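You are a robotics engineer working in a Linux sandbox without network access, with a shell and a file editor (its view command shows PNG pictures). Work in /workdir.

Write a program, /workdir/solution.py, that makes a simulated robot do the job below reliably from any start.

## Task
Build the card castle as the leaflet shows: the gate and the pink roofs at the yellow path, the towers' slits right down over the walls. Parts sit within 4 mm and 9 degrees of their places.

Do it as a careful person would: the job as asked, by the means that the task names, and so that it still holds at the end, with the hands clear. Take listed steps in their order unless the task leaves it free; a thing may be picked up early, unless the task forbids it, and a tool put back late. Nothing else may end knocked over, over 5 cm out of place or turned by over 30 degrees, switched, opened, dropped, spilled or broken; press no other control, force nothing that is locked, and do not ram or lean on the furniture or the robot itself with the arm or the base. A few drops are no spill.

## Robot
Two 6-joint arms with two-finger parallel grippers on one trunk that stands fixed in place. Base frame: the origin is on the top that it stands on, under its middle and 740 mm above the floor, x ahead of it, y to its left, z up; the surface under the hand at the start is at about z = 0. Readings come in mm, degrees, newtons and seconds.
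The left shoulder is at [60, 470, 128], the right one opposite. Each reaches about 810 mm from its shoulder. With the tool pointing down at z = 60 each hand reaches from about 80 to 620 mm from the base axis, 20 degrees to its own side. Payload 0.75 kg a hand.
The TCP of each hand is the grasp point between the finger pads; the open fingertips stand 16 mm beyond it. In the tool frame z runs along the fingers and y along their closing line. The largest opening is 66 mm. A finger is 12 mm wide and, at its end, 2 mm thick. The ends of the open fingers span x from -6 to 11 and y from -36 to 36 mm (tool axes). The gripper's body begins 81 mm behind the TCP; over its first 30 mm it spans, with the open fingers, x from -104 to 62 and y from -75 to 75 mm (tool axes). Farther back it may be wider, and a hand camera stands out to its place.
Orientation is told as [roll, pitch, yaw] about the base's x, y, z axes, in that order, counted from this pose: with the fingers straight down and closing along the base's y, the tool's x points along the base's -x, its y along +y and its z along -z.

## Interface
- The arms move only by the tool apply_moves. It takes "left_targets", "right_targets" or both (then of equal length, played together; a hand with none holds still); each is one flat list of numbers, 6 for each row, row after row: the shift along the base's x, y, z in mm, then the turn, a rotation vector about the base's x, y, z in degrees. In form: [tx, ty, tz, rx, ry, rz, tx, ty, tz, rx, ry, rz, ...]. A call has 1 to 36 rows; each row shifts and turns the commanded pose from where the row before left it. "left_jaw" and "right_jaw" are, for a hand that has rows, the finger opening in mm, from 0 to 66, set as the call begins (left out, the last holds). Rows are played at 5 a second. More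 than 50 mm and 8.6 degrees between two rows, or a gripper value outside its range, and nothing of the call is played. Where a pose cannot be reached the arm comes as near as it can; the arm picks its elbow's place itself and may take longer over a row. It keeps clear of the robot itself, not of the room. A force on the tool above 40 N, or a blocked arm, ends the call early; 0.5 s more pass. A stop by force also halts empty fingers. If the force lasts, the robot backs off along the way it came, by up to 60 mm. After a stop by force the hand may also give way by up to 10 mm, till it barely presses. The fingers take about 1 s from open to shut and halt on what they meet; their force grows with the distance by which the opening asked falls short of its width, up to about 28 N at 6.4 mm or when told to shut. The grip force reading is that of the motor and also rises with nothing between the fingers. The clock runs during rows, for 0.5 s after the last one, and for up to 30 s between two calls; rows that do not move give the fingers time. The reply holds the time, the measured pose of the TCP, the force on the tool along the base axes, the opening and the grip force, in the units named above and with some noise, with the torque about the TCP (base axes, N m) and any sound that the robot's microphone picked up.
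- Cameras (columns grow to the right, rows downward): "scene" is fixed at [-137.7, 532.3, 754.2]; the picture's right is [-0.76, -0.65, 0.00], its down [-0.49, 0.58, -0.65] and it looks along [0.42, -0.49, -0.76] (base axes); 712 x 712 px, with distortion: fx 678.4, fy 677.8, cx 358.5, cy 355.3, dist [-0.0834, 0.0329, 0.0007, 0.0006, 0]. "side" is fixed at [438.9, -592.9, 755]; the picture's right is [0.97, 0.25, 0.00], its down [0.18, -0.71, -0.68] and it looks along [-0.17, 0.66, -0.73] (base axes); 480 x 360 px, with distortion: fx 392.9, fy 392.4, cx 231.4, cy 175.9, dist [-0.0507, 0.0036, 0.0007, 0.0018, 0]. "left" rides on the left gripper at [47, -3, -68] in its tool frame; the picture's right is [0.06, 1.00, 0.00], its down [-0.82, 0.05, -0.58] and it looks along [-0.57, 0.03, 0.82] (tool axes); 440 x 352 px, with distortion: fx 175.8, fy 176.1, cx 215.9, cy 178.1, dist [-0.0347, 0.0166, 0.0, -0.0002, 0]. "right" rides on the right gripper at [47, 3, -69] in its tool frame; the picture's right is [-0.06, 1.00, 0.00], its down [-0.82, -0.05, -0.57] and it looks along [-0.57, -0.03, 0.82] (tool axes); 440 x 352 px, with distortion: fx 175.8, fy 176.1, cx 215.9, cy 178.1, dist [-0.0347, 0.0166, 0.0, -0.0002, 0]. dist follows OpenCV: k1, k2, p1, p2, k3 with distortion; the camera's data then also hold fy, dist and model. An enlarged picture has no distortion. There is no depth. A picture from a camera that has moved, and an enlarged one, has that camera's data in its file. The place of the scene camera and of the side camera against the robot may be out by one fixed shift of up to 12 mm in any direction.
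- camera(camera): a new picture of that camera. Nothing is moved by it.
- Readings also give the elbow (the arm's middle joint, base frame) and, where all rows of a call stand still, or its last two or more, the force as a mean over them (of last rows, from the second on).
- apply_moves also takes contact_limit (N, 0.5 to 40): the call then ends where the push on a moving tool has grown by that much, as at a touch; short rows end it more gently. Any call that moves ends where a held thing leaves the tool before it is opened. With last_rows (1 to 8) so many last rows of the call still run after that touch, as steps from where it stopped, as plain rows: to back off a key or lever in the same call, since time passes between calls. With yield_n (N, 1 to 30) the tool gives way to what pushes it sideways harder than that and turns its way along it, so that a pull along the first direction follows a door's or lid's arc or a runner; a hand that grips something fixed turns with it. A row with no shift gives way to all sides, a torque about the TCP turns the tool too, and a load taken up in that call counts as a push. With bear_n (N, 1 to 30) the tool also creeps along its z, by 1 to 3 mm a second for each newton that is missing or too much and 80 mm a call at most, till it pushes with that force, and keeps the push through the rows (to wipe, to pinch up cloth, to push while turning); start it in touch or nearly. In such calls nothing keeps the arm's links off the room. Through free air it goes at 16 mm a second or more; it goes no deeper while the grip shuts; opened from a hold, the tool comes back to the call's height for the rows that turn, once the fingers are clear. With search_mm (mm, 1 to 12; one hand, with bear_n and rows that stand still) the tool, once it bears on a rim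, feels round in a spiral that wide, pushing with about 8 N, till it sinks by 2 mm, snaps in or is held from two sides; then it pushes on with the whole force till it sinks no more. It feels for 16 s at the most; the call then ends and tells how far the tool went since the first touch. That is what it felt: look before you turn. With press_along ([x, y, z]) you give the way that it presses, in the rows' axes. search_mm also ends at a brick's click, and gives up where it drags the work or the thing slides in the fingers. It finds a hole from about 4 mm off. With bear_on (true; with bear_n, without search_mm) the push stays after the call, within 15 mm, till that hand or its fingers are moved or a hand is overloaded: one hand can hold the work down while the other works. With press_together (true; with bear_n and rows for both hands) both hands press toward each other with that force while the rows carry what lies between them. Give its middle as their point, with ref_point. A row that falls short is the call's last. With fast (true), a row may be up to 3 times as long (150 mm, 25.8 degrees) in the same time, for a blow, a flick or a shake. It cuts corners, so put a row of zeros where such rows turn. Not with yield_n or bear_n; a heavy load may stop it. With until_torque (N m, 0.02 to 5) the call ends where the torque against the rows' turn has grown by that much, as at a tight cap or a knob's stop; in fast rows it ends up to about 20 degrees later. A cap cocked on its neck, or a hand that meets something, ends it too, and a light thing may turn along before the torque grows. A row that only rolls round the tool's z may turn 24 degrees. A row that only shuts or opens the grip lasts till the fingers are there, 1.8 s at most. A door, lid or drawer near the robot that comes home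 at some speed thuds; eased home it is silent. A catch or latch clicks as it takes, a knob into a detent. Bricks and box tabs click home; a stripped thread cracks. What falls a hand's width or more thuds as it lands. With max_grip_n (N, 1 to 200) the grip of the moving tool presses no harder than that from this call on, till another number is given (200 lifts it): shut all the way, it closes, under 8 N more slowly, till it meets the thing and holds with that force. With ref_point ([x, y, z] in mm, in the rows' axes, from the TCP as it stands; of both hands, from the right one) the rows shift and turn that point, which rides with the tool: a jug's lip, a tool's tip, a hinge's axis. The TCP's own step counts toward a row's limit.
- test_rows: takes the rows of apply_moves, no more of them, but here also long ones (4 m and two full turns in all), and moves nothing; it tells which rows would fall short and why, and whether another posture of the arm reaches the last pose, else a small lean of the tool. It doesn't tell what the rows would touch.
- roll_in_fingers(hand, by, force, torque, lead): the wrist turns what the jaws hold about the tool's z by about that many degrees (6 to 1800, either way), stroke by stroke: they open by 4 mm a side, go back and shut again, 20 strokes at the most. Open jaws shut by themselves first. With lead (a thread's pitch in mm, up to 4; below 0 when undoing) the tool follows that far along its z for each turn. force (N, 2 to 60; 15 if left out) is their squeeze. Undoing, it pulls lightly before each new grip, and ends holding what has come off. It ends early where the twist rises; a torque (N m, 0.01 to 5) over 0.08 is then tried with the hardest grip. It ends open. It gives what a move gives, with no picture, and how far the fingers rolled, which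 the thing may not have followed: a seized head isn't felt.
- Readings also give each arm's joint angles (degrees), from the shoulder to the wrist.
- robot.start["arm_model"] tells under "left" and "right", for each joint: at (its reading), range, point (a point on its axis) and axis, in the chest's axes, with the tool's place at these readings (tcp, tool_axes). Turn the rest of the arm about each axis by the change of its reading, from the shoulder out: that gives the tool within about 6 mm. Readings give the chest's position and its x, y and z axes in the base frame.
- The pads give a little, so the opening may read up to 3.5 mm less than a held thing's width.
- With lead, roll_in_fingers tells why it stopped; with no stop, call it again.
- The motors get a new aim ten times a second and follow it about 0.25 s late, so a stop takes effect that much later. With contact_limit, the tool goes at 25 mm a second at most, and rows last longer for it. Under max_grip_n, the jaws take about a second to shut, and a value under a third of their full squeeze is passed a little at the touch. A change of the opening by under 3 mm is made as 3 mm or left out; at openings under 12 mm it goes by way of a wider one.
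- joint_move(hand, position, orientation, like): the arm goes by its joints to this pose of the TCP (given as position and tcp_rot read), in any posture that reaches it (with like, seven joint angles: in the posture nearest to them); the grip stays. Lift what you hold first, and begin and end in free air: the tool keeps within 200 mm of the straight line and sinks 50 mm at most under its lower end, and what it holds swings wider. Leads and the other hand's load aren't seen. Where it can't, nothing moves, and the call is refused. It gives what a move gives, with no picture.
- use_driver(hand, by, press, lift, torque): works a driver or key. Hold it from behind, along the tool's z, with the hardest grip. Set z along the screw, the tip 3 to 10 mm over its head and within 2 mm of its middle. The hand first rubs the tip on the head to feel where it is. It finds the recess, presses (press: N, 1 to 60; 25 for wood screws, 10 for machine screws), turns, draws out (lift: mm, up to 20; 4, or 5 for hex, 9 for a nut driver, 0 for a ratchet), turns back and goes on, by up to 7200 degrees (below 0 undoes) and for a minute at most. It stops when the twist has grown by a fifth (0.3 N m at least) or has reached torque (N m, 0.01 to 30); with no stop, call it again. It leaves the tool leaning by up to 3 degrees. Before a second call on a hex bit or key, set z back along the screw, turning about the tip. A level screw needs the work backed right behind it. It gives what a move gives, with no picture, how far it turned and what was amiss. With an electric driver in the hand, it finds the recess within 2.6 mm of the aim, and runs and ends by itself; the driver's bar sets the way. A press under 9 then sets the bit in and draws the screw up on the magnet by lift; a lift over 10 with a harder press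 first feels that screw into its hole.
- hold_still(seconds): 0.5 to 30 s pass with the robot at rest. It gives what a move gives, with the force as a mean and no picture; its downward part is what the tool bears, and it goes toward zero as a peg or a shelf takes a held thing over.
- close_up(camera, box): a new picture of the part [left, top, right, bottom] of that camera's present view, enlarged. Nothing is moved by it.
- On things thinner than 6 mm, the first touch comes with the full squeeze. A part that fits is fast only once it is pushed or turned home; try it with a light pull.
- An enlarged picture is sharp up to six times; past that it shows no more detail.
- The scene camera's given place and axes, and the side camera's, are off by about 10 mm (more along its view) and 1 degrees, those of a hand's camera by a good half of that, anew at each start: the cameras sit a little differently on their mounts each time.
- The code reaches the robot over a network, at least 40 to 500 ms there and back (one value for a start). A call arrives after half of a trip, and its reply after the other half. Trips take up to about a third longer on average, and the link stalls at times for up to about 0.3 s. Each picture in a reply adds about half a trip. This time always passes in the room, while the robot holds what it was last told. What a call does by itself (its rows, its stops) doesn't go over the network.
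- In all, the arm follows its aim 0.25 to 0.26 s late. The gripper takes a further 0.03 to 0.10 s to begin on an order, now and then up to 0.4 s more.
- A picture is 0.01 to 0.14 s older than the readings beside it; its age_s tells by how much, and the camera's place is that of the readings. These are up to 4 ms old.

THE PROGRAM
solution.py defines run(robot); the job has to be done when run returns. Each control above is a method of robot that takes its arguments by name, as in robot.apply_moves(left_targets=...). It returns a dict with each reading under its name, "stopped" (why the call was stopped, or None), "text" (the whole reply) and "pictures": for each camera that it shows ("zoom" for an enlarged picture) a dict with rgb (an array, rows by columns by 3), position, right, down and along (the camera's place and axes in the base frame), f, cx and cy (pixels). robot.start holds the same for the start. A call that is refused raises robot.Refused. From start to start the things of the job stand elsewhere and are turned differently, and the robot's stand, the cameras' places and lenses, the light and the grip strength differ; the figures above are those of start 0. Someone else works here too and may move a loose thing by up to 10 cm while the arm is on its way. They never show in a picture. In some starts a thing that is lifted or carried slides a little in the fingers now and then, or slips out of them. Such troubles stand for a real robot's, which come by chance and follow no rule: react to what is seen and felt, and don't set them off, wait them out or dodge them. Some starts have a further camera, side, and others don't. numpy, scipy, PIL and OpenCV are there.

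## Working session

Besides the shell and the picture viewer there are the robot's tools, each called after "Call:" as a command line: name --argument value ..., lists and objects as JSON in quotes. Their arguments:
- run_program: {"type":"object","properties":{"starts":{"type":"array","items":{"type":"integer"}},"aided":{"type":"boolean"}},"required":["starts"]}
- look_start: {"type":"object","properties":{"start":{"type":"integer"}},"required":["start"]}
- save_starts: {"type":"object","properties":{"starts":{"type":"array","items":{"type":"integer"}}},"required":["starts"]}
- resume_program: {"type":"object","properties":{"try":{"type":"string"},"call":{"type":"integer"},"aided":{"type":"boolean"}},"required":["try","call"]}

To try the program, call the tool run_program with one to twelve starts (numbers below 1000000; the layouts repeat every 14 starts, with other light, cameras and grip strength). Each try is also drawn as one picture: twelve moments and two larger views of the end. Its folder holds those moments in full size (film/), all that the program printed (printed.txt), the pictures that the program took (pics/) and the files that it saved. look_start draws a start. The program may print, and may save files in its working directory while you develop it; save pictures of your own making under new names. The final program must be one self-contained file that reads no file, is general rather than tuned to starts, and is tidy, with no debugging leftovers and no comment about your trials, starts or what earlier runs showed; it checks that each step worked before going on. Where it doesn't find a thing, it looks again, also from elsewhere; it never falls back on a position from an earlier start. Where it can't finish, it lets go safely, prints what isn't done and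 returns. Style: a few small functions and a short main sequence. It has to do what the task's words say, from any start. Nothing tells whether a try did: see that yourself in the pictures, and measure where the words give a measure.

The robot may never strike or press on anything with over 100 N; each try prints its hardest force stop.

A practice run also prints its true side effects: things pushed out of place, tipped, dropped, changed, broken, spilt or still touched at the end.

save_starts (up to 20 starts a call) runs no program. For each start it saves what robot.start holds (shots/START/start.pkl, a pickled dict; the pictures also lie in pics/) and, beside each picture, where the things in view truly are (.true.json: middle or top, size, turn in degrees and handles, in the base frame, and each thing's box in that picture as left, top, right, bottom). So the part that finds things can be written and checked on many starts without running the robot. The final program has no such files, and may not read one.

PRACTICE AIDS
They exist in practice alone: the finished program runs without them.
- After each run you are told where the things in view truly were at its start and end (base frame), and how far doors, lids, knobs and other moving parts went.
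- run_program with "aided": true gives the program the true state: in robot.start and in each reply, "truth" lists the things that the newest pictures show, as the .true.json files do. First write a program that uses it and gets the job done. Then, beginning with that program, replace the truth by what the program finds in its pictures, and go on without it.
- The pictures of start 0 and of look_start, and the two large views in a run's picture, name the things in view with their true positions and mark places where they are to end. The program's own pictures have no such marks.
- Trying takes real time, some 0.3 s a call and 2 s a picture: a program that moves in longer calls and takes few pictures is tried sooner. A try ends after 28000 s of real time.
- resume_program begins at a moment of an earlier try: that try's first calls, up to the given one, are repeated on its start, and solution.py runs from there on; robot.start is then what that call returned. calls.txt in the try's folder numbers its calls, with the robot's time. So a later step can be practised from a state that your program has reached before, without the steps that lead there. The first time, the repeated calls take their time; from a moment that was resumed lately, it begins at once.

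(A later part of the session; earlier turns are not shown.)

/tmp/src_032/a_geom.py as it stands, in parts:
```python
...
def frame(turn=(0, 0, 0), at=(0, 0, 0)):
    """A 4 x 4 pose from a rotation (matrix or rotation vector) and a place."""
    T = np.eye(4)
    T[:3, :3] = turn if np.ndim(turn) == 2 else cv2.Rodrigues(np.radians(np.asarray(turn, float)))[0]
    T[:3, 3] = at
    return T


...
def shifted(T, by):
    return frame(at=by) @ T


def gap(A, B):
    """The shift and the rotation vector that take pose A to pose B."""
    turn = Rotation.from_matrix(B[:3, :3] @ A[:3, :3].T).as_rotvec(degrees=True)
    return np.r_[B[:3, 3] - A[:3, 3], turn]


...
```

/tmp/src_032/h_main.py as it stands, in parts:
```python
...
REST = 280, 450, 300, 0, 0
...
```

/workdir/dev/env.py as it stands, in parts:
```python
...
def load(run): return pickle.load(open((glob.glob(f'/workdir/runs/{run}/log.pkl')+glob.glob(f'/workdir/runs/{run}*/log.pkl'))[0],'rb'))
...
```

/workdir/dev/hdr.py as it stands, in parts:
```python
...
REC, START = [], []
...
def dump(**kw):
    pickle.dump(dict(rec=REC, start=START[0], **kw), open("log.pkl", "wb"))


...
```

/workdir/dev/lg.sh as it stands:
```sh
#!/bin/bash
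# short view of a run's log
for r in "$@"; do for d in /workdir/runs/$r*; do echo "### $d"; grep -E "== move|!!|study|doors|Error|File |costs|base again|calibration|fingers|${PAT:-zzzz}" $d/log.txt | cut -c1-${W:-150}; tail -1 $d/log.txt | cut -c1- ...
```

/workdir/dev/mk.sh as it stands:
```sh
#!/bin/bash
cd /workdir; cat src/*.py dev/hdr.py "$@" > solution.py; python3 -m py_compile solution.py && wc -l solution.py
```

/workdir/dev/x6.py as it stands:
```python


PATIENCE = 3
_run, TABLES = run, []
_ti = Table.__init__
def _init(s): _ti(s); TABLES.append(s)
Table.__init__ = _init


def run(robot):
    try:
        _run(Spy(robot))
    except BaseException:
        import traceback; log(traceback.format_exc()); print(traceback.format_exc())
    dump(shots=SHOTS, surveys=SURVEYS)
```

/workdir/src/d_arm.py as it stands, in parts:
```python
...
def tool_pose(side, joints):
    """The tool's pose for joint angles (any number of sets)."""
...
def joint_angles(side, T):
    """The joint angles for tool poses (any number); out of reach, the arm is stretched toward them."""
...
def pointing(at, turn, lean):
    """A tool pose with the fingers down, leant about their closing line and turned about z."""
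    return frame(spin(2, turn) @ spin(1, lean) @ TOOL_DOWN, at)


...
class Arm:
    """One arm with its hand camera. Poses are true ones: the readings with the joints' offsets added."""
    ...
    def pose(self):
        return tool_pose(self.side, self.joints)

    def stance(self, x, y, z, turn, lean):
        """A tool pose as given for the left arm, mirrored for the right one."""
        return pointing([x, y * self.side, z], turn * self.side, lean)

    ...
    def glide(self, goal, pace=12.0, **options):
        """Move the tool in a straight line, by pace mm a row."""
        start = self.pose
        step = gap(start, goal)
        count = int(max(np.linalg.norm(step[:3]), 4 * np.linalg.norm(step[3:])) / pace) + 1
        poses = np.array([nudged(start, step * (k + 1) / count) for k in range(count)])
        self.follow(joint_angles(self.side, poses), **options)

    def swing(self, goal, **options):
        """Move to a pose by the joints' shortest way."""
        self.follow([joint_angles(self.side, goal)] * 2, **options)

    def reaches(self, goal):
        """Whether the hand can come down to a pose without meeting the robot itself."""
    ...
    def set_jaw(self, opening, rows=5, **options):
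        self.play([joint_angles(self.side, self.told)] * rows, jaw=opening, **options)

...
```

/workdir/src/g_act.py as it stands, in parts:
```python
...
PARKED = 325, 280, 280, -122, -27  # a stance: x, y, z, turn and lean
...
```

Call:
run_program --starts '[11,3,4,6,10,17,12,5]' --aided true

```text
start 11: the program ran to its end; ended at 1111 s after 779 calls; force stops 0; side effects: none; picture: runs/034_start11/film.png
truly, at the start (base frame, mm): castle base middle [173.0, -42.0, 10.0], turned 85.0 degrees; gate wall middle [38.0, 201.0, 38.0], turned -90.0 degrees; slit tower middle [190.0, 285.0, 54.0], turned 29.0 degrees; pink tower roof middle [7.0, -256.0, 39.0], turned -172.0 degrees; castle wall middle [83.0, 202.0, 38.0], turned -90.0 degrees; slit tower middle [204.0, 160.0, 54.0], turned 110.0 degrees; pink tower roof middle [104.0, -298.0, 39.0], turned 89.0 degrees; castle wall middle [128.0, 202.0, 38.0], turned -90.0 degrees; slit tower middle [212.0, -204.0, 54.0], turned -147.0 degrees; blue tower roof middle [2.0, -330.0, 39.0], turned 5.0 degrees; castle wall middle [-7.0, 201.0, 38.0], turned -90.0 degrees; slit tower middle [168.0, -290.0, 54.0], turned -5.0 degrees; blue tower roof middle [105.0, -212.0, 39.0], turned 89.0 degrees; coin chute middle [330.0, -695.0, 46.0], turned -180.0 degrees; tower board middle [104.0, -255.0, 3.0], turned -91.0 degrees; wall board middle [108.0, 202.0, 10.0], turned -90.0 degrees
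truly, at the end (base frame, mm): castle base middle [173.0, -42.0, 10.0], turned 85.0 degrees; gate wall middle [237.0, -47.0, 44.0], turned -95.0 degrees; slit tower middle [113.0, 28.0, 60.0], turned -96.0 degrees; pink tower roof middle [208.0, -234.0, 39.0], turned 128.0 degrees; castle wall middle [108.0, -36.0, 44.0], turned -95.0 degrees; slit tower middle [243.0, 17.0, 60.0], turned 175.0 degrees; pink tower roof middle [256.0, -377.0, 33.0], turned 173.0 degrees; castle wall middle [178.0, 22.0, 44.0], turned -5.0 degrees; slit tower middle [232.0, -112.0, 60.0], turned 85.0 degrees; blue tower roof middle [2.0, -330.0, 39.0], turned 5.0 degrees; castle wall middle [168.0, -107.0, 44.0], turned -5.0 degrees; slit tower middle [102.0, -101.0, 60.0], turned -5.0 degrees; blue tower roof middle [102.0, -102.0, 130.0], turned 72.0 degrees; coin chute middle [330.0, -695.0, 46.0], turned -180.0 degrees; tower board middle [104.0, -255.0, 3.0], turned -91.0 degrees; wall board middle [108.0, 202.0, 10.0], turned -90.0 degrees
Looking again: out of reach.
Looking again: no blue roof can be taken.
Looking again: no blue roof can be taken.
Not done: 1 x blue roof, 2 x pink roof

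start 3: the program ran to its end; ended at 1148 s after 773 calls; force stops 0; side effects: none; picture: runs/034_start3/film.png
truly, at the start (base frame, mm): castle base middle [201.0, -26.0, 10.0], turned -92.0 degrees; gate wall middle [44.0, 218.0, 38.0], turned -93.0 degrees; slit tower middle [201.0, 281.0, 54.0], turned -106.0 degrees; pink tower roof middle [36.0, -179.0, 39.0], turned -73.0 degrees; castle wall middle [89.0, 216.0, 38.0], turned -93.0 degrees; slit tower middle [209.0, 144.0, 54.0], turned 170.0 degrees; pink tower roof middle [142.0, -301.0, 39.0], turned 83.0 degrees; castle wall middle [134.0, 214.0, 38.0], turned -93.0 degrees; slit tower middle [248.0, -195.0, 54.0], turned 52.0 degrees; blue tower roof middle [26.0, -288.0, 39.0], turned -60.0 degrees; castle wall middle [-1.0, 220.0, 38.0], turned -93.0 degrees; slit tower middle [273.0, -325.0, 54.0], turned 22.0 degrees; blue tower roof middle [152.0, -215.0, 39.0], turned 83.0 degrees; tower board middle [147.0, -258.0, 3.0], turned -97.0 degrees; coin chute middle [330.0, -695.0, 46.0], turned -180.0 degrees; castle leaflet middle [443.0, -65.0, 133.0], turned -90.0 degrees
truly, at the end (base frame, mm): castle base middle [201.0, -26.0, 10.0], turned -92.0 degrees; gate wall middle [136.0, -23.0, 44.0], turned -92.0 degrees; slit tower middle [138.0, 40.0, 60.0], turned -93.0 degrees; pink tower roof middle [139.0, 40.0, 130.0], turned -77.0 degrees; castle wall middle [202.0, 39.0, 44.0], turned -1.0 degrees; slit tower middle [268.0, 36.0, 60.0], turned 178.0 degrees; pink tower roof middle [134.0, -90.0, 130.0], turned 95.0 degrees; castle wall middle [266.0, -28.0, 44.0], turned -92.0 degrees; slit tower middle [134.0, -89.0, 60.0], turned 1.0 degrees; blue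 tower roof middle [268.0, 36.0, 130.0], turned -122.0 degrees; castle wall middle [198.0, -91.0, 44.0], turned -2.0 degrees; slit tower middle [264.0, -94.0, 60.0], turned 88.0 degrees; blue tower roof middle [264.0, -93.0, 130.0], turned 84.0 degrees; castle leaflet middle [443.0, -65.0, 133.0], turned -90.0 degrees; tower board middle [147.0, -258.0, 3.0], turned -97.0 degrees; wall board middle [114.0, 215.0, 10.0], turned -93.0 degrees
Looking again: a pink roof isn't where it was.
The castle is built.

start 4: the program ran to its end; ended at 999 s after 701 calls; force stops 0; side effects: none; picture: runs/034_start4/film.png
truly, at the start (base frame, mm): castle base middle [182.0, 39.0, 10.0], turned -89.0 degrees; gate wall middle [35.0, 258.0, 38.0], turned -94.0 degrees; slit tower middle [160.0, 359.0, 50.0], turned -141.0 degrees; pink tower roof middle [3.0, -152.0, 39.0], turned -32.0 degrees; castle wall middle [80.0, 255.0, 38.0], turned -94.0 degrees; slit tower middle [232.0, 218.0, 54.0], turned 59.0 degrees; pink tower roof middle [117.0, -260.0, 39.0], turned 84.0 degrees; castle wall middle [125.0, 252.0, 38.0], turned -94.0 degrees; slit tower middle [244.0, -189.0, 54.0], turned -57.0 degrees; blue tower roof middle [2.0, -288.0, 39.0], turned -18.0 degrees; castle wall middle [-10.0, 262.0, 38.0], turned -94.0 degrees; slit tower middle [186.0, -257.0, 54.0], turned -103.0 degrees; blue tower roof middle [125.0, -120.0, 36.0], turned -176.0 degrees; tower board middle [122.0, -217.0, 3.0], turned -96.0 degrees; coin chute middle [330.0, -645.0, 46.0], turned 180.0 degrees
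truly, at the end (base frame, mm): castle base middle [182.0, 39.0, 10.0], turned -89.0 degrees; gate wall middle [117.0, 38.0, 44.0], turned -89.0 degrees; slit tower middle [116.0, 103.0, 60.0], turned -89.0 degrees; pink tower roof middle [117.0, 103.0, 130.0], turned -41.0 degrees; castle wall middle [182.0, 104.0, 44.0], turned 1.0 degrees; slit tower middle [246.0, 105.0, 60.0], turned 180.0 degrees; pink tower roof middle [119.0, -27.0, 130.0], turned 73.0 degrees; castle wall middle [247.0, 40.0, 44.0], turned -89.0 degrees; slit tower middle [118.0, -27.0, 60.0], turned 1.0 degrees; blue tower roof middle [246.0, 105.0, 130.0], turned -93.0 degrees; castle wall middle [183.0, -26.0, 44.0], turned 1.0 degrees; slit tower middle [248.0, -25.0, 60.0], turned 91.0 degrees; blue tower roof middle [248.0, -25.0, 130.0], turned 174.0 degrees; tower board middle [122.0, -217.0, 3.0], turned -96.0 degrees; wall board middle [105.0, 253.0, 10.0], turned -94.0 degrees; castle leaflet middle [498.0, -4.0, 133.0], turned -81.0 degrees
The castle is built.

start 6: the program ran to its end; ended at 1034 s after 692 calls; force stops 0; side effects: none; picture: runs/034_start6/film.png
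truly, at the start (base frame, mm): castle base middle [166.0, 26.0, 10.0], turned -90.0 degrees; gate wall middle [74.0, 264.0, 38.0], turned -90.0 degrees; slit tower middle [217.0, 312.0, 54.0], turned 156.0 degrees; pink tower roof middle [20.0, -148.0, 39.0], turned -84.0 degrees; castle wall middle [119.0, 264.0, 38.0], turned -90.0 degrees; slit tower middle [209.0, 192.0, 54.0], turned -135.0 degrees; pink tower roof middle [140.0, -248.0, 39.0], turned 82.0 degrees; castle wall middle [164.0, 264.0, 38.0], turned -90.0 degrees; slit tower middle [258.0, -146.0, 54.0], turned 157.0 degrees; blue tower roof middle [16.0, -285.0, 36.0], turned 112.0 degrees; castle wall middle [29.0, 265.0, 38.0], turned -90.0 degrees; slit tower middle [256.0, -259.0, 54.0], turned -142.0 degrees; blue tower roof middle [153.0, -163.0, 39.0], turned 82.0 degrees; tower board middle [147.0, -205.0, 3.0], turned -98.0 degrees; coin chute middle [330.0, -645.0, 46.0], turned 180.0 degrees; wall board middle [144.0, 264.0, 10.0], turned -90.0 degrees
truly, at the end (base frame, mm): castle base middle [166.0, 25.0, 10.0], turned -90.0 degrees; gate wall middle [101.0, 25.0, 44.0], turned -90.0 degrees; slit tower middle [232.0, 90.0, 60.0], turned 179.0 degrees; pink tower roof middle [102.0, 90.0, 130.0], turned -97.0 degrees; castle wall middle [167.0, 90.0, 44.0], turned 0.0 degrees; slit tower middle [102.0, 91.0, 60.0], turned -91.0 degrees; pink tower roof middle [102.0, -39.0, 130.0], turned 25.0 degrees; castle wall middle [231.0, 25.0, 44.0], turned -90.0 degrees; slit tower middle [231.0, -40.0, 60.0], turned 90.0 degrees; blue tower roof middle [232.0, 90.0, 130.0], turned 40.0 degrees; castle wall middle [167.0, -40.0, 44.0], turned 0.0 degrees; slit tower middle [101.0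, -39.0, 60.0], turned 1.0 degrees; blue tower roof middle [232.0, -39.0, 130.0], turned 84.0 degrees; castle leaflet middle [455.0, 47.0, 133.0], turned -78.0 degrees; wall board middle [144.0, 264.0, 10.0], turned -90.0 degrees; tower board middle [147.0, -205.0, 3.0], turned -98.0 degrees
The castle is built.

start 10: the program ran to its end; ended at 670 s after 300 calls; force stops 0; side effects: none; picture: runs/034_start10/film.png
truly, at the start (base frame, mm): castle base middle [184.0, -7.0, 10.0], turned -91.0 degrees; gate wall middle [87.0, 215.0, 38.0], turned -94.0 degrees; slit tower middle [236.0, 273.0, 54.0], turned 144.0 degrees; pink tower roof middle [0.0, -174.0, 36.0], turned -8.0 degrees; castle wall middle [132.0, 211.0, 38.0], turned -94.0 degrees; slit tower middle [217.0, 152.0, 54.0], turned -13.0 degrees; pink tower roof middle [145.0, -345.0, 39.0], turned -26.0 degrees; castle wall middle [177.0, 208.0, 38.0], turned -94.0 degrees; slit tower middle [224.0, -122.0, 31.0], turned 7.0 degrees; blue tower roof middle [14.0, -282.0, 39.0], turned 0.0 degrees; castle wall middle [42.0, 218.0, 38.0], turned -94.0 degrees; slit tower middle [226.0, -305.0, 54.0], turned -118.0 degrees; blue tower roof middle [148.0, -222.0, 39.0], turned 85.0 degrees; castle leaflet middle [461.0, -93.0, 133.0], turned -96.0 degrees; tower board middle [144.0, -264.0, 3.0], turned -95.0 degrees; wall board middle [157.0, 210.0, 10.0], turned -94.0 degrees
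truly, at the end (base frame, mm): castle base middle [184.0, -7.0, 10.0], turned -91.0 degrees; gate wall middle [116.0, -4.0, 44.0], turned -91.0 degrees; slit tower middle [236.0, 273.0, 54.0], turned 144.0 degrees; pink tower roof middle [0.0, -174.0, 36.0], turned -8.0 degrees; castle wall middle [132.0, 211.0, 38.0], turned -94.0 degrees; slit tower middle [217.0, 152.0, 54.0], turned -13.0 degrees; pink tower roof middle [145.0, -345.0, 39.0], turned -26.0 degrees; castle wall middle [177.0, 208.0, 38.0], turned -94.0 degrees; slit tower middle [291.0, 394.0, 48.0], turned 178.0 degrees; blue tower roof middle [14.0, -282.0, 39.0], turned 0.0 degrees; castle wall middle [42.0, 218.0, 38.0], turned -94.0 degrees; slit tower middle [226.0, -305.0, 54.0], turned -118.0 degrees; blue tower roof middle [148.0, -222.0, 39.0], turned 85.0 degrees; wall board middle [157.0, 210.0, 10.0], turned -94.0 degrees; castle leaflet middle [461.0, -93.0, 133.0], turned -96.0 degrees; tower board middle [144.0, -264.0, 3.0], turned -95.0 degrees
Looking again: stopped in row 4 (left hand): the held thing left the tool; the commanded pose is now the measured one.
Looking again: no gate can be taken.
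Looking again: no gate can be taken.
Not done: 1 x gate, 3 x wall, 4 x tower, 2 x blue roof, 2 x pink roof

start 17: the program ran to its end; ended at 870 s after 695 calls; force stops 0; side effects: none; picture: runs/034_start17/film.png
truly, at the start (base frame, mm): castle base middle [201.0, -26.0, 10.0], turned -92.0 degrees; gate wall middle [44.0, 218.0, 38.0], turned -93.0 degrees; slit tower middle [201.0, 281.0, 54.0], turned -106.0 degrees; pink tower roof middle [36.0, -179.0, 39.0], turned -73.0 degrees; castle wall middle [89.0, 216.0, 38.0], turned -93.0 degrees; slit tower middle [209.0, 144.0, 54.0], turned 170.0 degrees; pink tower roof middle [142.0, -301.0, 39.0], turned 83.0 degrees; castle wall middle [134.0, 214.0, 38.0], turned -93.0 degrees; slit tower middle [248.0, -195.0, 54.0], turned 52.0 degrees; blue tower roof middle [26.0, -288.0, 39.0], turned -60.0 degrees; castle wall middle [-1.0, 220.0, 38.0], turned -93.0 degrees; slit tower middle [273.0, -325.0, 54.0], turned 22.0 degrees; blue tower roof middle [152.0, -215.0, 39.0], turned 83.0 degrees; castle leaflet middle [443.0, -65.0, 133.0], turned -90.0 degrees; wall board middle [114.0, 215.0, 10.0], turned -93.0 degrees; tower board middle [147.0, -258.0, 3.0], turned -97.0 degrees
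truly, at the end (base frame, mm): castle base middle [201.0, -26.0, 10.0], turned -92.0 degrees; gate wall middle [136.0, -24.0, 44.0], turned -91.0 degrees; slit tower middle [138.0, 41.0, 60.0], turned -93.0 degrees; pink tower roof middle [138.0, 40.0, 130.0], turned -81.0 degrees; castle wall middle [202.0, 39.0, 44.0], turned -2.0 degrees; slit tower middle [268.0, 36.0, 60.0], turned 179.0 degrees; pink tower roof middle [134.0, -90.0, 130.0], turned 82.0 degrees; castle wall middle [266.0, -29.0, 44.0], turned -92.0 degrees; slit tower middle [263.0, -93.0, 60.0], turned 88.0 degrees; blue tower roof middle [269.0, 36.0, 130.0], turned -126.0 degrees; castle wall middle [200.0, -91.0, 44.0], turned -2.0 degrees; slit tower middle [134.0, -89.0, 60.0], turned -1.0 degrees; blue tower roof middle [263.0, -93.0, 130.0], turned 80.0 degrees; castle leaflet middle [443.0, -65.0, 133.0], turned -90.0 degrees; tower board middle [147.0, -258.0, 3.0], turned -97.0 degrees; wall board middle [114.0, 215.0, 10.0], turned -93.0 degrees
The castle is built.

start 12: the program ran to its end; ended at 1630 s after 785 calls; force stops 0; side effects: none; picture: runs/034_start12/film.png
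truly, at the start (base frame, mm): castle base middle [160.0, 20.0, 10.0], turned -90.0 degrees; gate wall middle [51.0, 239.0, 38.0], turned -85.0 degrees; slit tower middle [228.0, 409.0, 22.0], turned -163.0 degrees; pink tower roof middle [44.0, -112.0, 36.0], turned 4.0 degrees; castle wall middle [95.0, 243.0, 38.0], turned -85.0 degrees; slit tower middle [227.0, 173.0, 54.0], turned 120.0 degrees; pink tower roof middle [125.0, -253.0, 39.0], turned 90.0 degrees; castle wall middle [140.0, 247.0, 38.0], turned -85.0 degrees; slit tower middle [198.0, -82.0, 34.0], turned 173.0 degrees; blue tower roof middle [4.0, -257.0, 39.0], turned -32.0 degrees; castle wall middle [6.0, 235.0, 38.0], turned -85.0 degrees; slit tower middle [251.0, -370.0, 22.0], turned 22.0 degrees; blue tower roof middle [125.0, -167.0, 39.0], turned 90.0 degrees; coin chute middle [330.0, -645.0, 46.0], turned 180.0 degrees; tower board middle [125.0, -210.0, 3.0], turned -90.0 degrees; castle leaflet middle [432.0, 4.0, 133.0], turned -105.0 degrees
truly, at the end (base frame, mm): castle base middle [160.0, 20.0, 10.0], turned -90.0 degrees; gate wall middle [95.0, 21.0, 44.0], turned -90.0 degrees; slit tower middle [95.0, 85.0, 60.0], turned -91.0 degrees; pink tower roof middle [96.0, 84.0, 130.0], turned 14.0 degrees; castle wall middle [225.0, 19.0, 44.0], turned -90.0 degrees; slit tower middle [225.0, -45.0, 60.0], turned 90.0 degrees; pink tower roof middle [95.0, -44.0, 130.0], turned 48.0 degrees; castle wall middle [160.0, 85.0, 44.0], turned 0.0 degrees; slit tower middle [225.0, 85.0, 60.0], turned -180.0 degrees; blue tower roof middle [225.0, 84.0, 130.0], turned -59.0 degrees; castle wall middle [160.0, -45.0, 44.0], turned 0.0 degrees; slit tower middle [95.0, -45.0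, 60.0], turned -2.0 degrees; blue tower roof middle [225.0, -45.0, 130.0], turned 87.0 degrees; tower board middle [125.0, -210.0, 3.0], turned -90.0 degrees; wall board middle [120.0, 245.0, 10.0], turned -85.0 degrees; castle leaflet middle [432.0, 4.0, 133.0], turned -105.0 degrees
The castle is built.

start 5: the program ran to its end; ended at 1569 s after 846 calls; force stops 0; side effects: none; picture: runs/034_start5/film.png
truly, at the start (base frame, mm): castle base middle [166.0, 21.0, 10.0], turned -87.0 degrees; gate wall middle [54.0, 255.0, 38.0], turned -85.0 degrees; slit tower middle [189.0, 336.0, 54.0], turned 81.0 degrees; pink tower roof middle [13.0, -168.0, 39.0], turned 106.0 degrees; castle wall middle [99.0, 259.0, 38.0], turned -85.0 degrees; slit tower middle [195.0, 246.0, 54.0], turned 18.0 degrees; pink tower roof middle [136.0, -308.0, 36.0], turned 5.0 degrees; castle wall middle [144.0, 263.0, 38.0], turned -85.0 degrees; slit tower middle [320.0, -85.0, 22.0], turned 100.0 degrees; blue tower roof middle [-8.0, -290.0, 39.0], turned 96.0 degrees; castle wall middle [10.0, 251.0, 38.0], turned -85.0 degrees; slit tower middle [217.0, -368.0, 22.0], turned 3.0 degrees; blue tower roof middle [125.0, -167.0, 39.0], turned 90.0 degrees; coin chute middle [330.0, -645.0, 46.0], turned -180.0 degrees; tower board middle [125.0, -210.0, 3.0], turned -90.0 degrees; castle leaflet middle [470.0, -90.0, 133.0], turned -85.0 degrees
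truly, at the end (base frame, mm): castle base middle [166.0, 21.0, 10.0], turned -87.0 degrees; gate wall middle [101.0, 18.0, 44.0], turned -87.0 degrees; slit tower middle [227.0, 89.0, 60.0], turned -175.0 degrees; pink tower roof middle [98.0, 82.0, 130.0], turned 101.0 degrees; castle wall middle [231.0, 24.0, 44.0], turned -87.0 degrees; slit tower middle [234.0, -40.0, 60.0], turned 94.0 degrees; pink tower roof middle [105.0, -47.0, 130.0], turned -96.0 degrees; castle wall middle [163.0, 86.0, 44.0], turned 3.0 degrees; slit tower middle [98.0, 82.0, 60.0], turned -87.0 degrees; blue tower roof middle [228.0, 88.0, 130.0], turned 30.0 degrees; castle wall middle [171.0, -44.0, 44.0], turned 3.0 degrees; slit tower middle [105.0, -47.0, 60.0], turned 4.0 degrees; blue tower roof middle [235.0, -40.0, 130.0], turned 98.0 degrees; castle leaflet middle [470.0, -90.0, 133.0], turned -85.0 degrees; tower board middle [125.0, -210.0, 3.0], turned -90.0 degrees; wall board middle [123.0, 262.0, 10.0], turned -85.0 degrees
Looking again: the castle isn't where it was.
The castle is built.
```

```bash
cd /workdir; PAT="found|stock|gripped|insert" W=160 dev/lg.sh 034_start10 | sed -n '/== move/,$p' | cut -c1-260; PAT=barred W=150 dev/lg.sh 034_start11 | sed -n '/move blue/,$p' | grep -v costs | head -50
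```

```text
  389 == move tower [ 221. -125.   31.] None [294. 390.   0.] left 1.39 -30.0 128
  396 gripped 42.9 6.6 [-0.14 -0.23  1.81 -0.22 -0.02 -0.08]
  424 study tower [294. 390.  46.] [-0.41  0.36 -1.14  0.33  0.35 -0.37] 0.94 #24 #25 #26
  424 costs [(([ 88., 212.]), [(1.4)])]
  425 == move gate [ 88. 212.  39.] 0 [116.  -7.  12.] left 1.37 -40.0 159
  432 gripped 32.5 5.5 [-0.08 -0.41  1.76  0.01 -0.03  0.04]
  463   insert 20 [ 0.05 -1.7   0.74 -0.5   0.13  0.15] 1
  466   insert 16 [-0.56  1.07 -0.62  0.17  0.15 -0.15] 2
  467 !! TROUBLE stopped in row 4 (left hand): the held thing left the tool; the commanded pose is now the measured one 180
  502 base again [ 0.21  0.71 -1.08  0.04 -0.09  0.15] 0.87
  752   found wall [140. 213.  44.] 165 0 0.64 71
  789 study wall [133. 208.  39.] [-13.63  -1.12  -4.67  -6.4  -11.97  -2.15] 0.66 #39 #40 #41
  790 doors [0.0, (-0.14027142524719238), (0.04488217830657959), (0.008238554000854492)]
  790 stock [('blue roof', ([ 143., -224.,   40.]), 1, None), ('blue roof', ([   9., -283.,   39.]), 1, None), ('pink roof', ([ 140., -347.,   39.]), 2, None), 
  790 !! TROUBLE no gate can be taken 238
  828 base again [ 0.33  0.67 -0.95  0.14 -0.13  0.19] 0.84
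  856 study wall [133. 209.  39.] [  3.2   -0.48  63.56  14.63 178.05  -0.46] 0.71 #45 #46 #47
  856 doors [(0.016341686248779297), (-0.15201187133789062), (0.040395140647888184), 0.0]
  856 stock [('blue roof', ([ 143., -224.,   40.]), 1, None), ('blue roof', ([   9., -283.,   39.]), 1, None), ('pink roof', ([ 140., -347.,   39.]), 2, None), 
  856 !! TROUBLE no gate can be taken 296
  856 !! TROUBLE no gate can be taken 296
  704 == move blue roof [ 102. -210.   41.] 11 [ 101. -100.  101.] right 0.78 -35.0 551
  822 == move pink roof [   2. -253.   39.] None [ 204. -234.    6.] right 2.77 -40.0 594
  850 study pink roof [ 203. -234.   43.] [-0.89  0.62  4.25  0.45  0.34  6.95] 0.85 #438 #439 #440
  850 barred [([   7., -322.,   27.])]
  917 == move pink roof [  98. -296.   41.] None [ 252. -378.    0.] right 0.86 -20.0 628
  948 study pink roof [ 251. -377.   37.] [-1.5   0.81  4.98  0.04  0.2  -4.32] 0.91 #445 #446 #447
  948 barred [([   4., -324.,   31.])]
  949 == move blue roof [  -2. -327.   40.] 10 [110.  28.  97.] right 11.31 -55.0 665
  950 !! TROUBLE out of reach 666
  986 base again [ 2.37  2.79  0.96  0.11 -0.04 -0.09] 0.86
  992 study blue roof [  -4. -328.   40.] [-2.05 -0.78  0.09 -0.24  0.79  1.44] 0.9 #469 #470 #471
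 1003 !! TROUBLE no blue roof can be taken 724
 1038 base again [ 2.54  3.    1.06  0.18 -0.08 -0.1 ] 0.87
 1048 !! TROUBLE no blue roof can be taken 775
 1048 !! TROUBLE no blue roof can be taken 775
```

```bash
cd /workdir; python3 - <<'E'
exec(open('/workdir/dev/env.py').read())
d=load('034_start11')
for k in range(660,667):
    n,kw,r=d['rec'][k]
    print(k,n,len(kw.get('right_targets',[]))//6,r.get('right_position'),r.get('right_joint angles'),[l for l in r['text'].split('\n') if 'reach' in l or 'short' in l])
E
cat > dev/x11.py <<'E'


def _probe(robot):
    arms = [Arm(robot, name) for name in ("left", "right")]
    for arm in arms:
        x, y, z = arm.pose[:3, 3]
        arm.glide(shifted(arm.pose, [min(x, 330) - x, 0, max(0, 280 - z) * (abs(y) > 200)]), 40)
        arm.swing(arm.stance(*REST), jaw=66)
    arm = arms[1]; arm.swing(arm.stance(*PARKED)); out = []
    for jaw in (66, 40):
        arm.set_jaw(jaw, rows=8)
        for turn, lean in itertools.product(range(0, 360, 10), range(-80, 81, 5)):
            goal = pointing([2, -330, 19], turn, lean) @ frame(at=[-3.5, 0, -12])
            q = joint_angles(-1, goal)
            if -60 < q[0] < 78 and q[2] < 172 and 10 < q[4] < 125 and abs(q[3]) < 170 and abs(q[5]) < 175:
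                out.append((goal, q, arm.reaches(goal), REC[-1][2]["text"], jaw, turn, lean))
    arm.set_jaw(66, rows=8)
    rng = np.random.default_rng(1); more = []
    while len(more) < 900:
        r, a = rng.uniform(90, 190), np.radians(rng.uniform(0, 130))
        goal = pointing([60 + r * np.cos(a), -470 + r * np.sin(a), rng.uniform(15, 110)], rng.uniform(0, 360), rng.uniform(-70, 70))
        q = joint_angles(-1, goal)
        if -50 < q[0] < 74 and q[2] < 172 and 10 < q[4] < 124 and abs(q[3]) < 150 and abs(q[5]) < 173:
            way = tool_pose(-1, np.linspace(joint_angles(-1, arm.told), q, 8))
            text = robot.test_rows(right_targets=np.ravel([gap(a, b) for a, b in zip(way, way[1:])]).tolist())["text"]
            more.append((goal, q, " 7 (" not in text, text))
    pickle.dump(out, open("probe.pkl", "wb")); pickle.dump(more, open("more.pkl", "wb"))


_run = _probe
E
dev/mk.sh dev/x6.py dev/x11.py
```

```text
660 close_up 0 None None []
661 test_rows 15 None None ["right hand would fall short: row 12, 13, 14, 15 (row 12: the arm would meet the robot's body; short by 15.0 mm and 0.0 degrees; no clear posture reaches the last pose from here; it does with the tool turned by [-11.0, 6.0, 8.0] degrees about the base axes)"]
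662 test_rows 15 None None ['every row is in reach']
663 test_rows 15 None None ['every row is in reach']
664 test_rows 15 None None ['every row is in reach']
665 apply_moves 19 [6.0, -325.2, 83.1] [74.9, 0.3, 0.0, 138.5, 26.8, 89.5, -158.0] ["right hand out of reach, approached as far as the arm can: row 19 (row 19: the arm would meet the robot's body; short by 6.0 mm and 0.0 degrees)"]
666 apply_moves 0 [6.0, -325.4, 82.6] [74.9, 0.3, 0.0, 138.6, 26.7, 89.4, -158.0] []
1941 solution.py
```

Call:
run_program --starts '[11]' --aided true

```text
start 11: the program ran to its end; ended at 80 s after 1274 calls; force stops 0; side effects: none; picture: runs/035_start11/film.png
truly, at the start (base frame, mm): castle base middle [173.0, -42.0, 10.0], turned 85.0 degrees; gate wall middle [38.0, 201.0, 38.0], turned -90.0 degrees; slit tower middle [190.0, 285.0, 54.0], turned 29.0 degrees; pink tower roof middle [7.0, -256.0, 39.0], turned -172.0 degrees; castle wall middle [83.0, 202.0, 38.0], turned -90.0 degrees; slit tower middle [204.0, 160.0, 54.0], turned 110.0 degrees; pink tower roof middle [104.0, -298.0, 39.0], turned 89.0 degrees; castle wall middle [128.0, 202.0, 38.0], turned -90.0 degrees; slit tower middle [212.0, -204.0, 54.0], turned -147.0 degrees; blue tower roof middle [2.0, -330.0, 39.0], turned 5.0 degrees; castle wall middle [-7.0, 201.0, 38.0], turned -90.0 degrees; slit tower middle [168.0, -290.0, 54.0], turned -5.0 degrees; blue tower roof middle [105.0, -212.0, 39.0], turned 89.0 degrees; coin chute middle [330.0, -695.0, 46.0], turned -180.0 degrees; tower board middle [104.0, -255.0, 3.0], turned -91.0 degrees; wall board middle [108.0, 202.0, 10.0], turned -90.0 degrees
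truly, at the end (base frame, mm): castle base middle [173.0, -42.0, 10.0], turned 85.0 degrees; gate wall middle [38.0, 201.0, 38.0], turned -90.0 degrees; slit tower middle [190.0, 285.0, 54.0], turned 29.0 degrees; pink tower roof middle [7.0, -256.0, 39.0], turned -172.0 degrees; castle wall middle [83.0, 202.0, 38.0], turned -90.0 degrees; slit tower middle [204.0, 160.0, 54.0], turned 110.0 degrees; pink tower roof middle [104.0, -298.0, 39.0], turned 89.0 degrees; castle wall middle [128.0, 202.0, 38.0], turned -90.0 degrees; slit tower middle [212.0, -204.0, 54.0], turned -147.0 degrees; blue tower roof middle [2.0, -330.0, 39.0], turned 5.0 degrees; castle wall middle [-7.0, 201.0, 38.0], turned -90.0 degrees; slit tower middle [168.0, -290.0, 54.0], turned -5.0 degrees; blue tower roof middle [105.0, -212.0, 39.0], turned 89.0 degrees; castle leaflet middle [422.0, -80.0, 133.0], turned -86.0 degrees; tower board middle [104.0, -255.0, 3.0], turned -91.0 degrees; wall board middle [108.0, 202.0, 10.0], turned -90.0 degrees
```

```bash
cd /workdir; wc -l src/*.py; cat dev/mk.sh; cat /tmp/p.py; ls dev; ls runs | tail -20
```

```text
   63 src/a_geom.py
  245 src/b_vision.py
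  112 src/c_models.py
  192 src/d_arm.py
   97 src/e_calib.py
  361 src/f_plan.py
  271 src/f_see.py
  371 src/g_act.py
  126 src/h_main.py
 1838 total
#!/bin/bash
cd /workdir; cat src/*.py dev/hdr.py "$@" > solution.py; python3 -m py_compile solution.py && wc -l solution.py
import re
def sub(f,a,b):
    s=open(f).read(); assert s.count(a)==1,(f,a,s.count(a)); open(f,'w').write(s.replace(a,b))
def block(f,start,end,new):
    s=open(f).read(); i=s.index(start); j=s.index(end,i+1) if end else len(s); open(f,'w').write(s[:i]+new+s[j:])
a1.py
a2.py
b1.py
b2.py
b3.py
c1.py
c2.py
c3.py
c4.py
cal.py
calls.py
cat.py
catch.py
d1.py
d10.py
d2.py
d3.py
d4.py
d5.py
d6.py
d7.py
d8.py
d9.py
det.py
e1.py
e2.py
e3.py
e4.py
e5.py
e6.py
env.py
f1.py
fc.py
fr.py
fr2.py
fr3.py
hdr.py
ins.py
k.py
kin0.py
l1.py
lay.py
lg.sh
mk.sh
p1.py
p2.py
pf.py
plot.py
pr.py
pts.py
rect.py
rel.py
replay.py
s1.py
s2.py
shapes0.py
sheet.py
shots.py
st.py
sv.py
t1.py
t2.py
t3.py
tr.py
v1.py
w1.py
x1.py
x10.py
x11.py
x2.py
x3.py
x4.py
x5.py
x6.py
x7.py
x8.py
x9.py
031_start5
031_start7
032_start0
032_start1
032_start11
032_start13
032_start2
032_start7
032_start8
032_start9
033_start11
034_start10
034_start11
034_start12
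034_start17
034_start3
034_start4
034_start5
034_start6
035_start11
```

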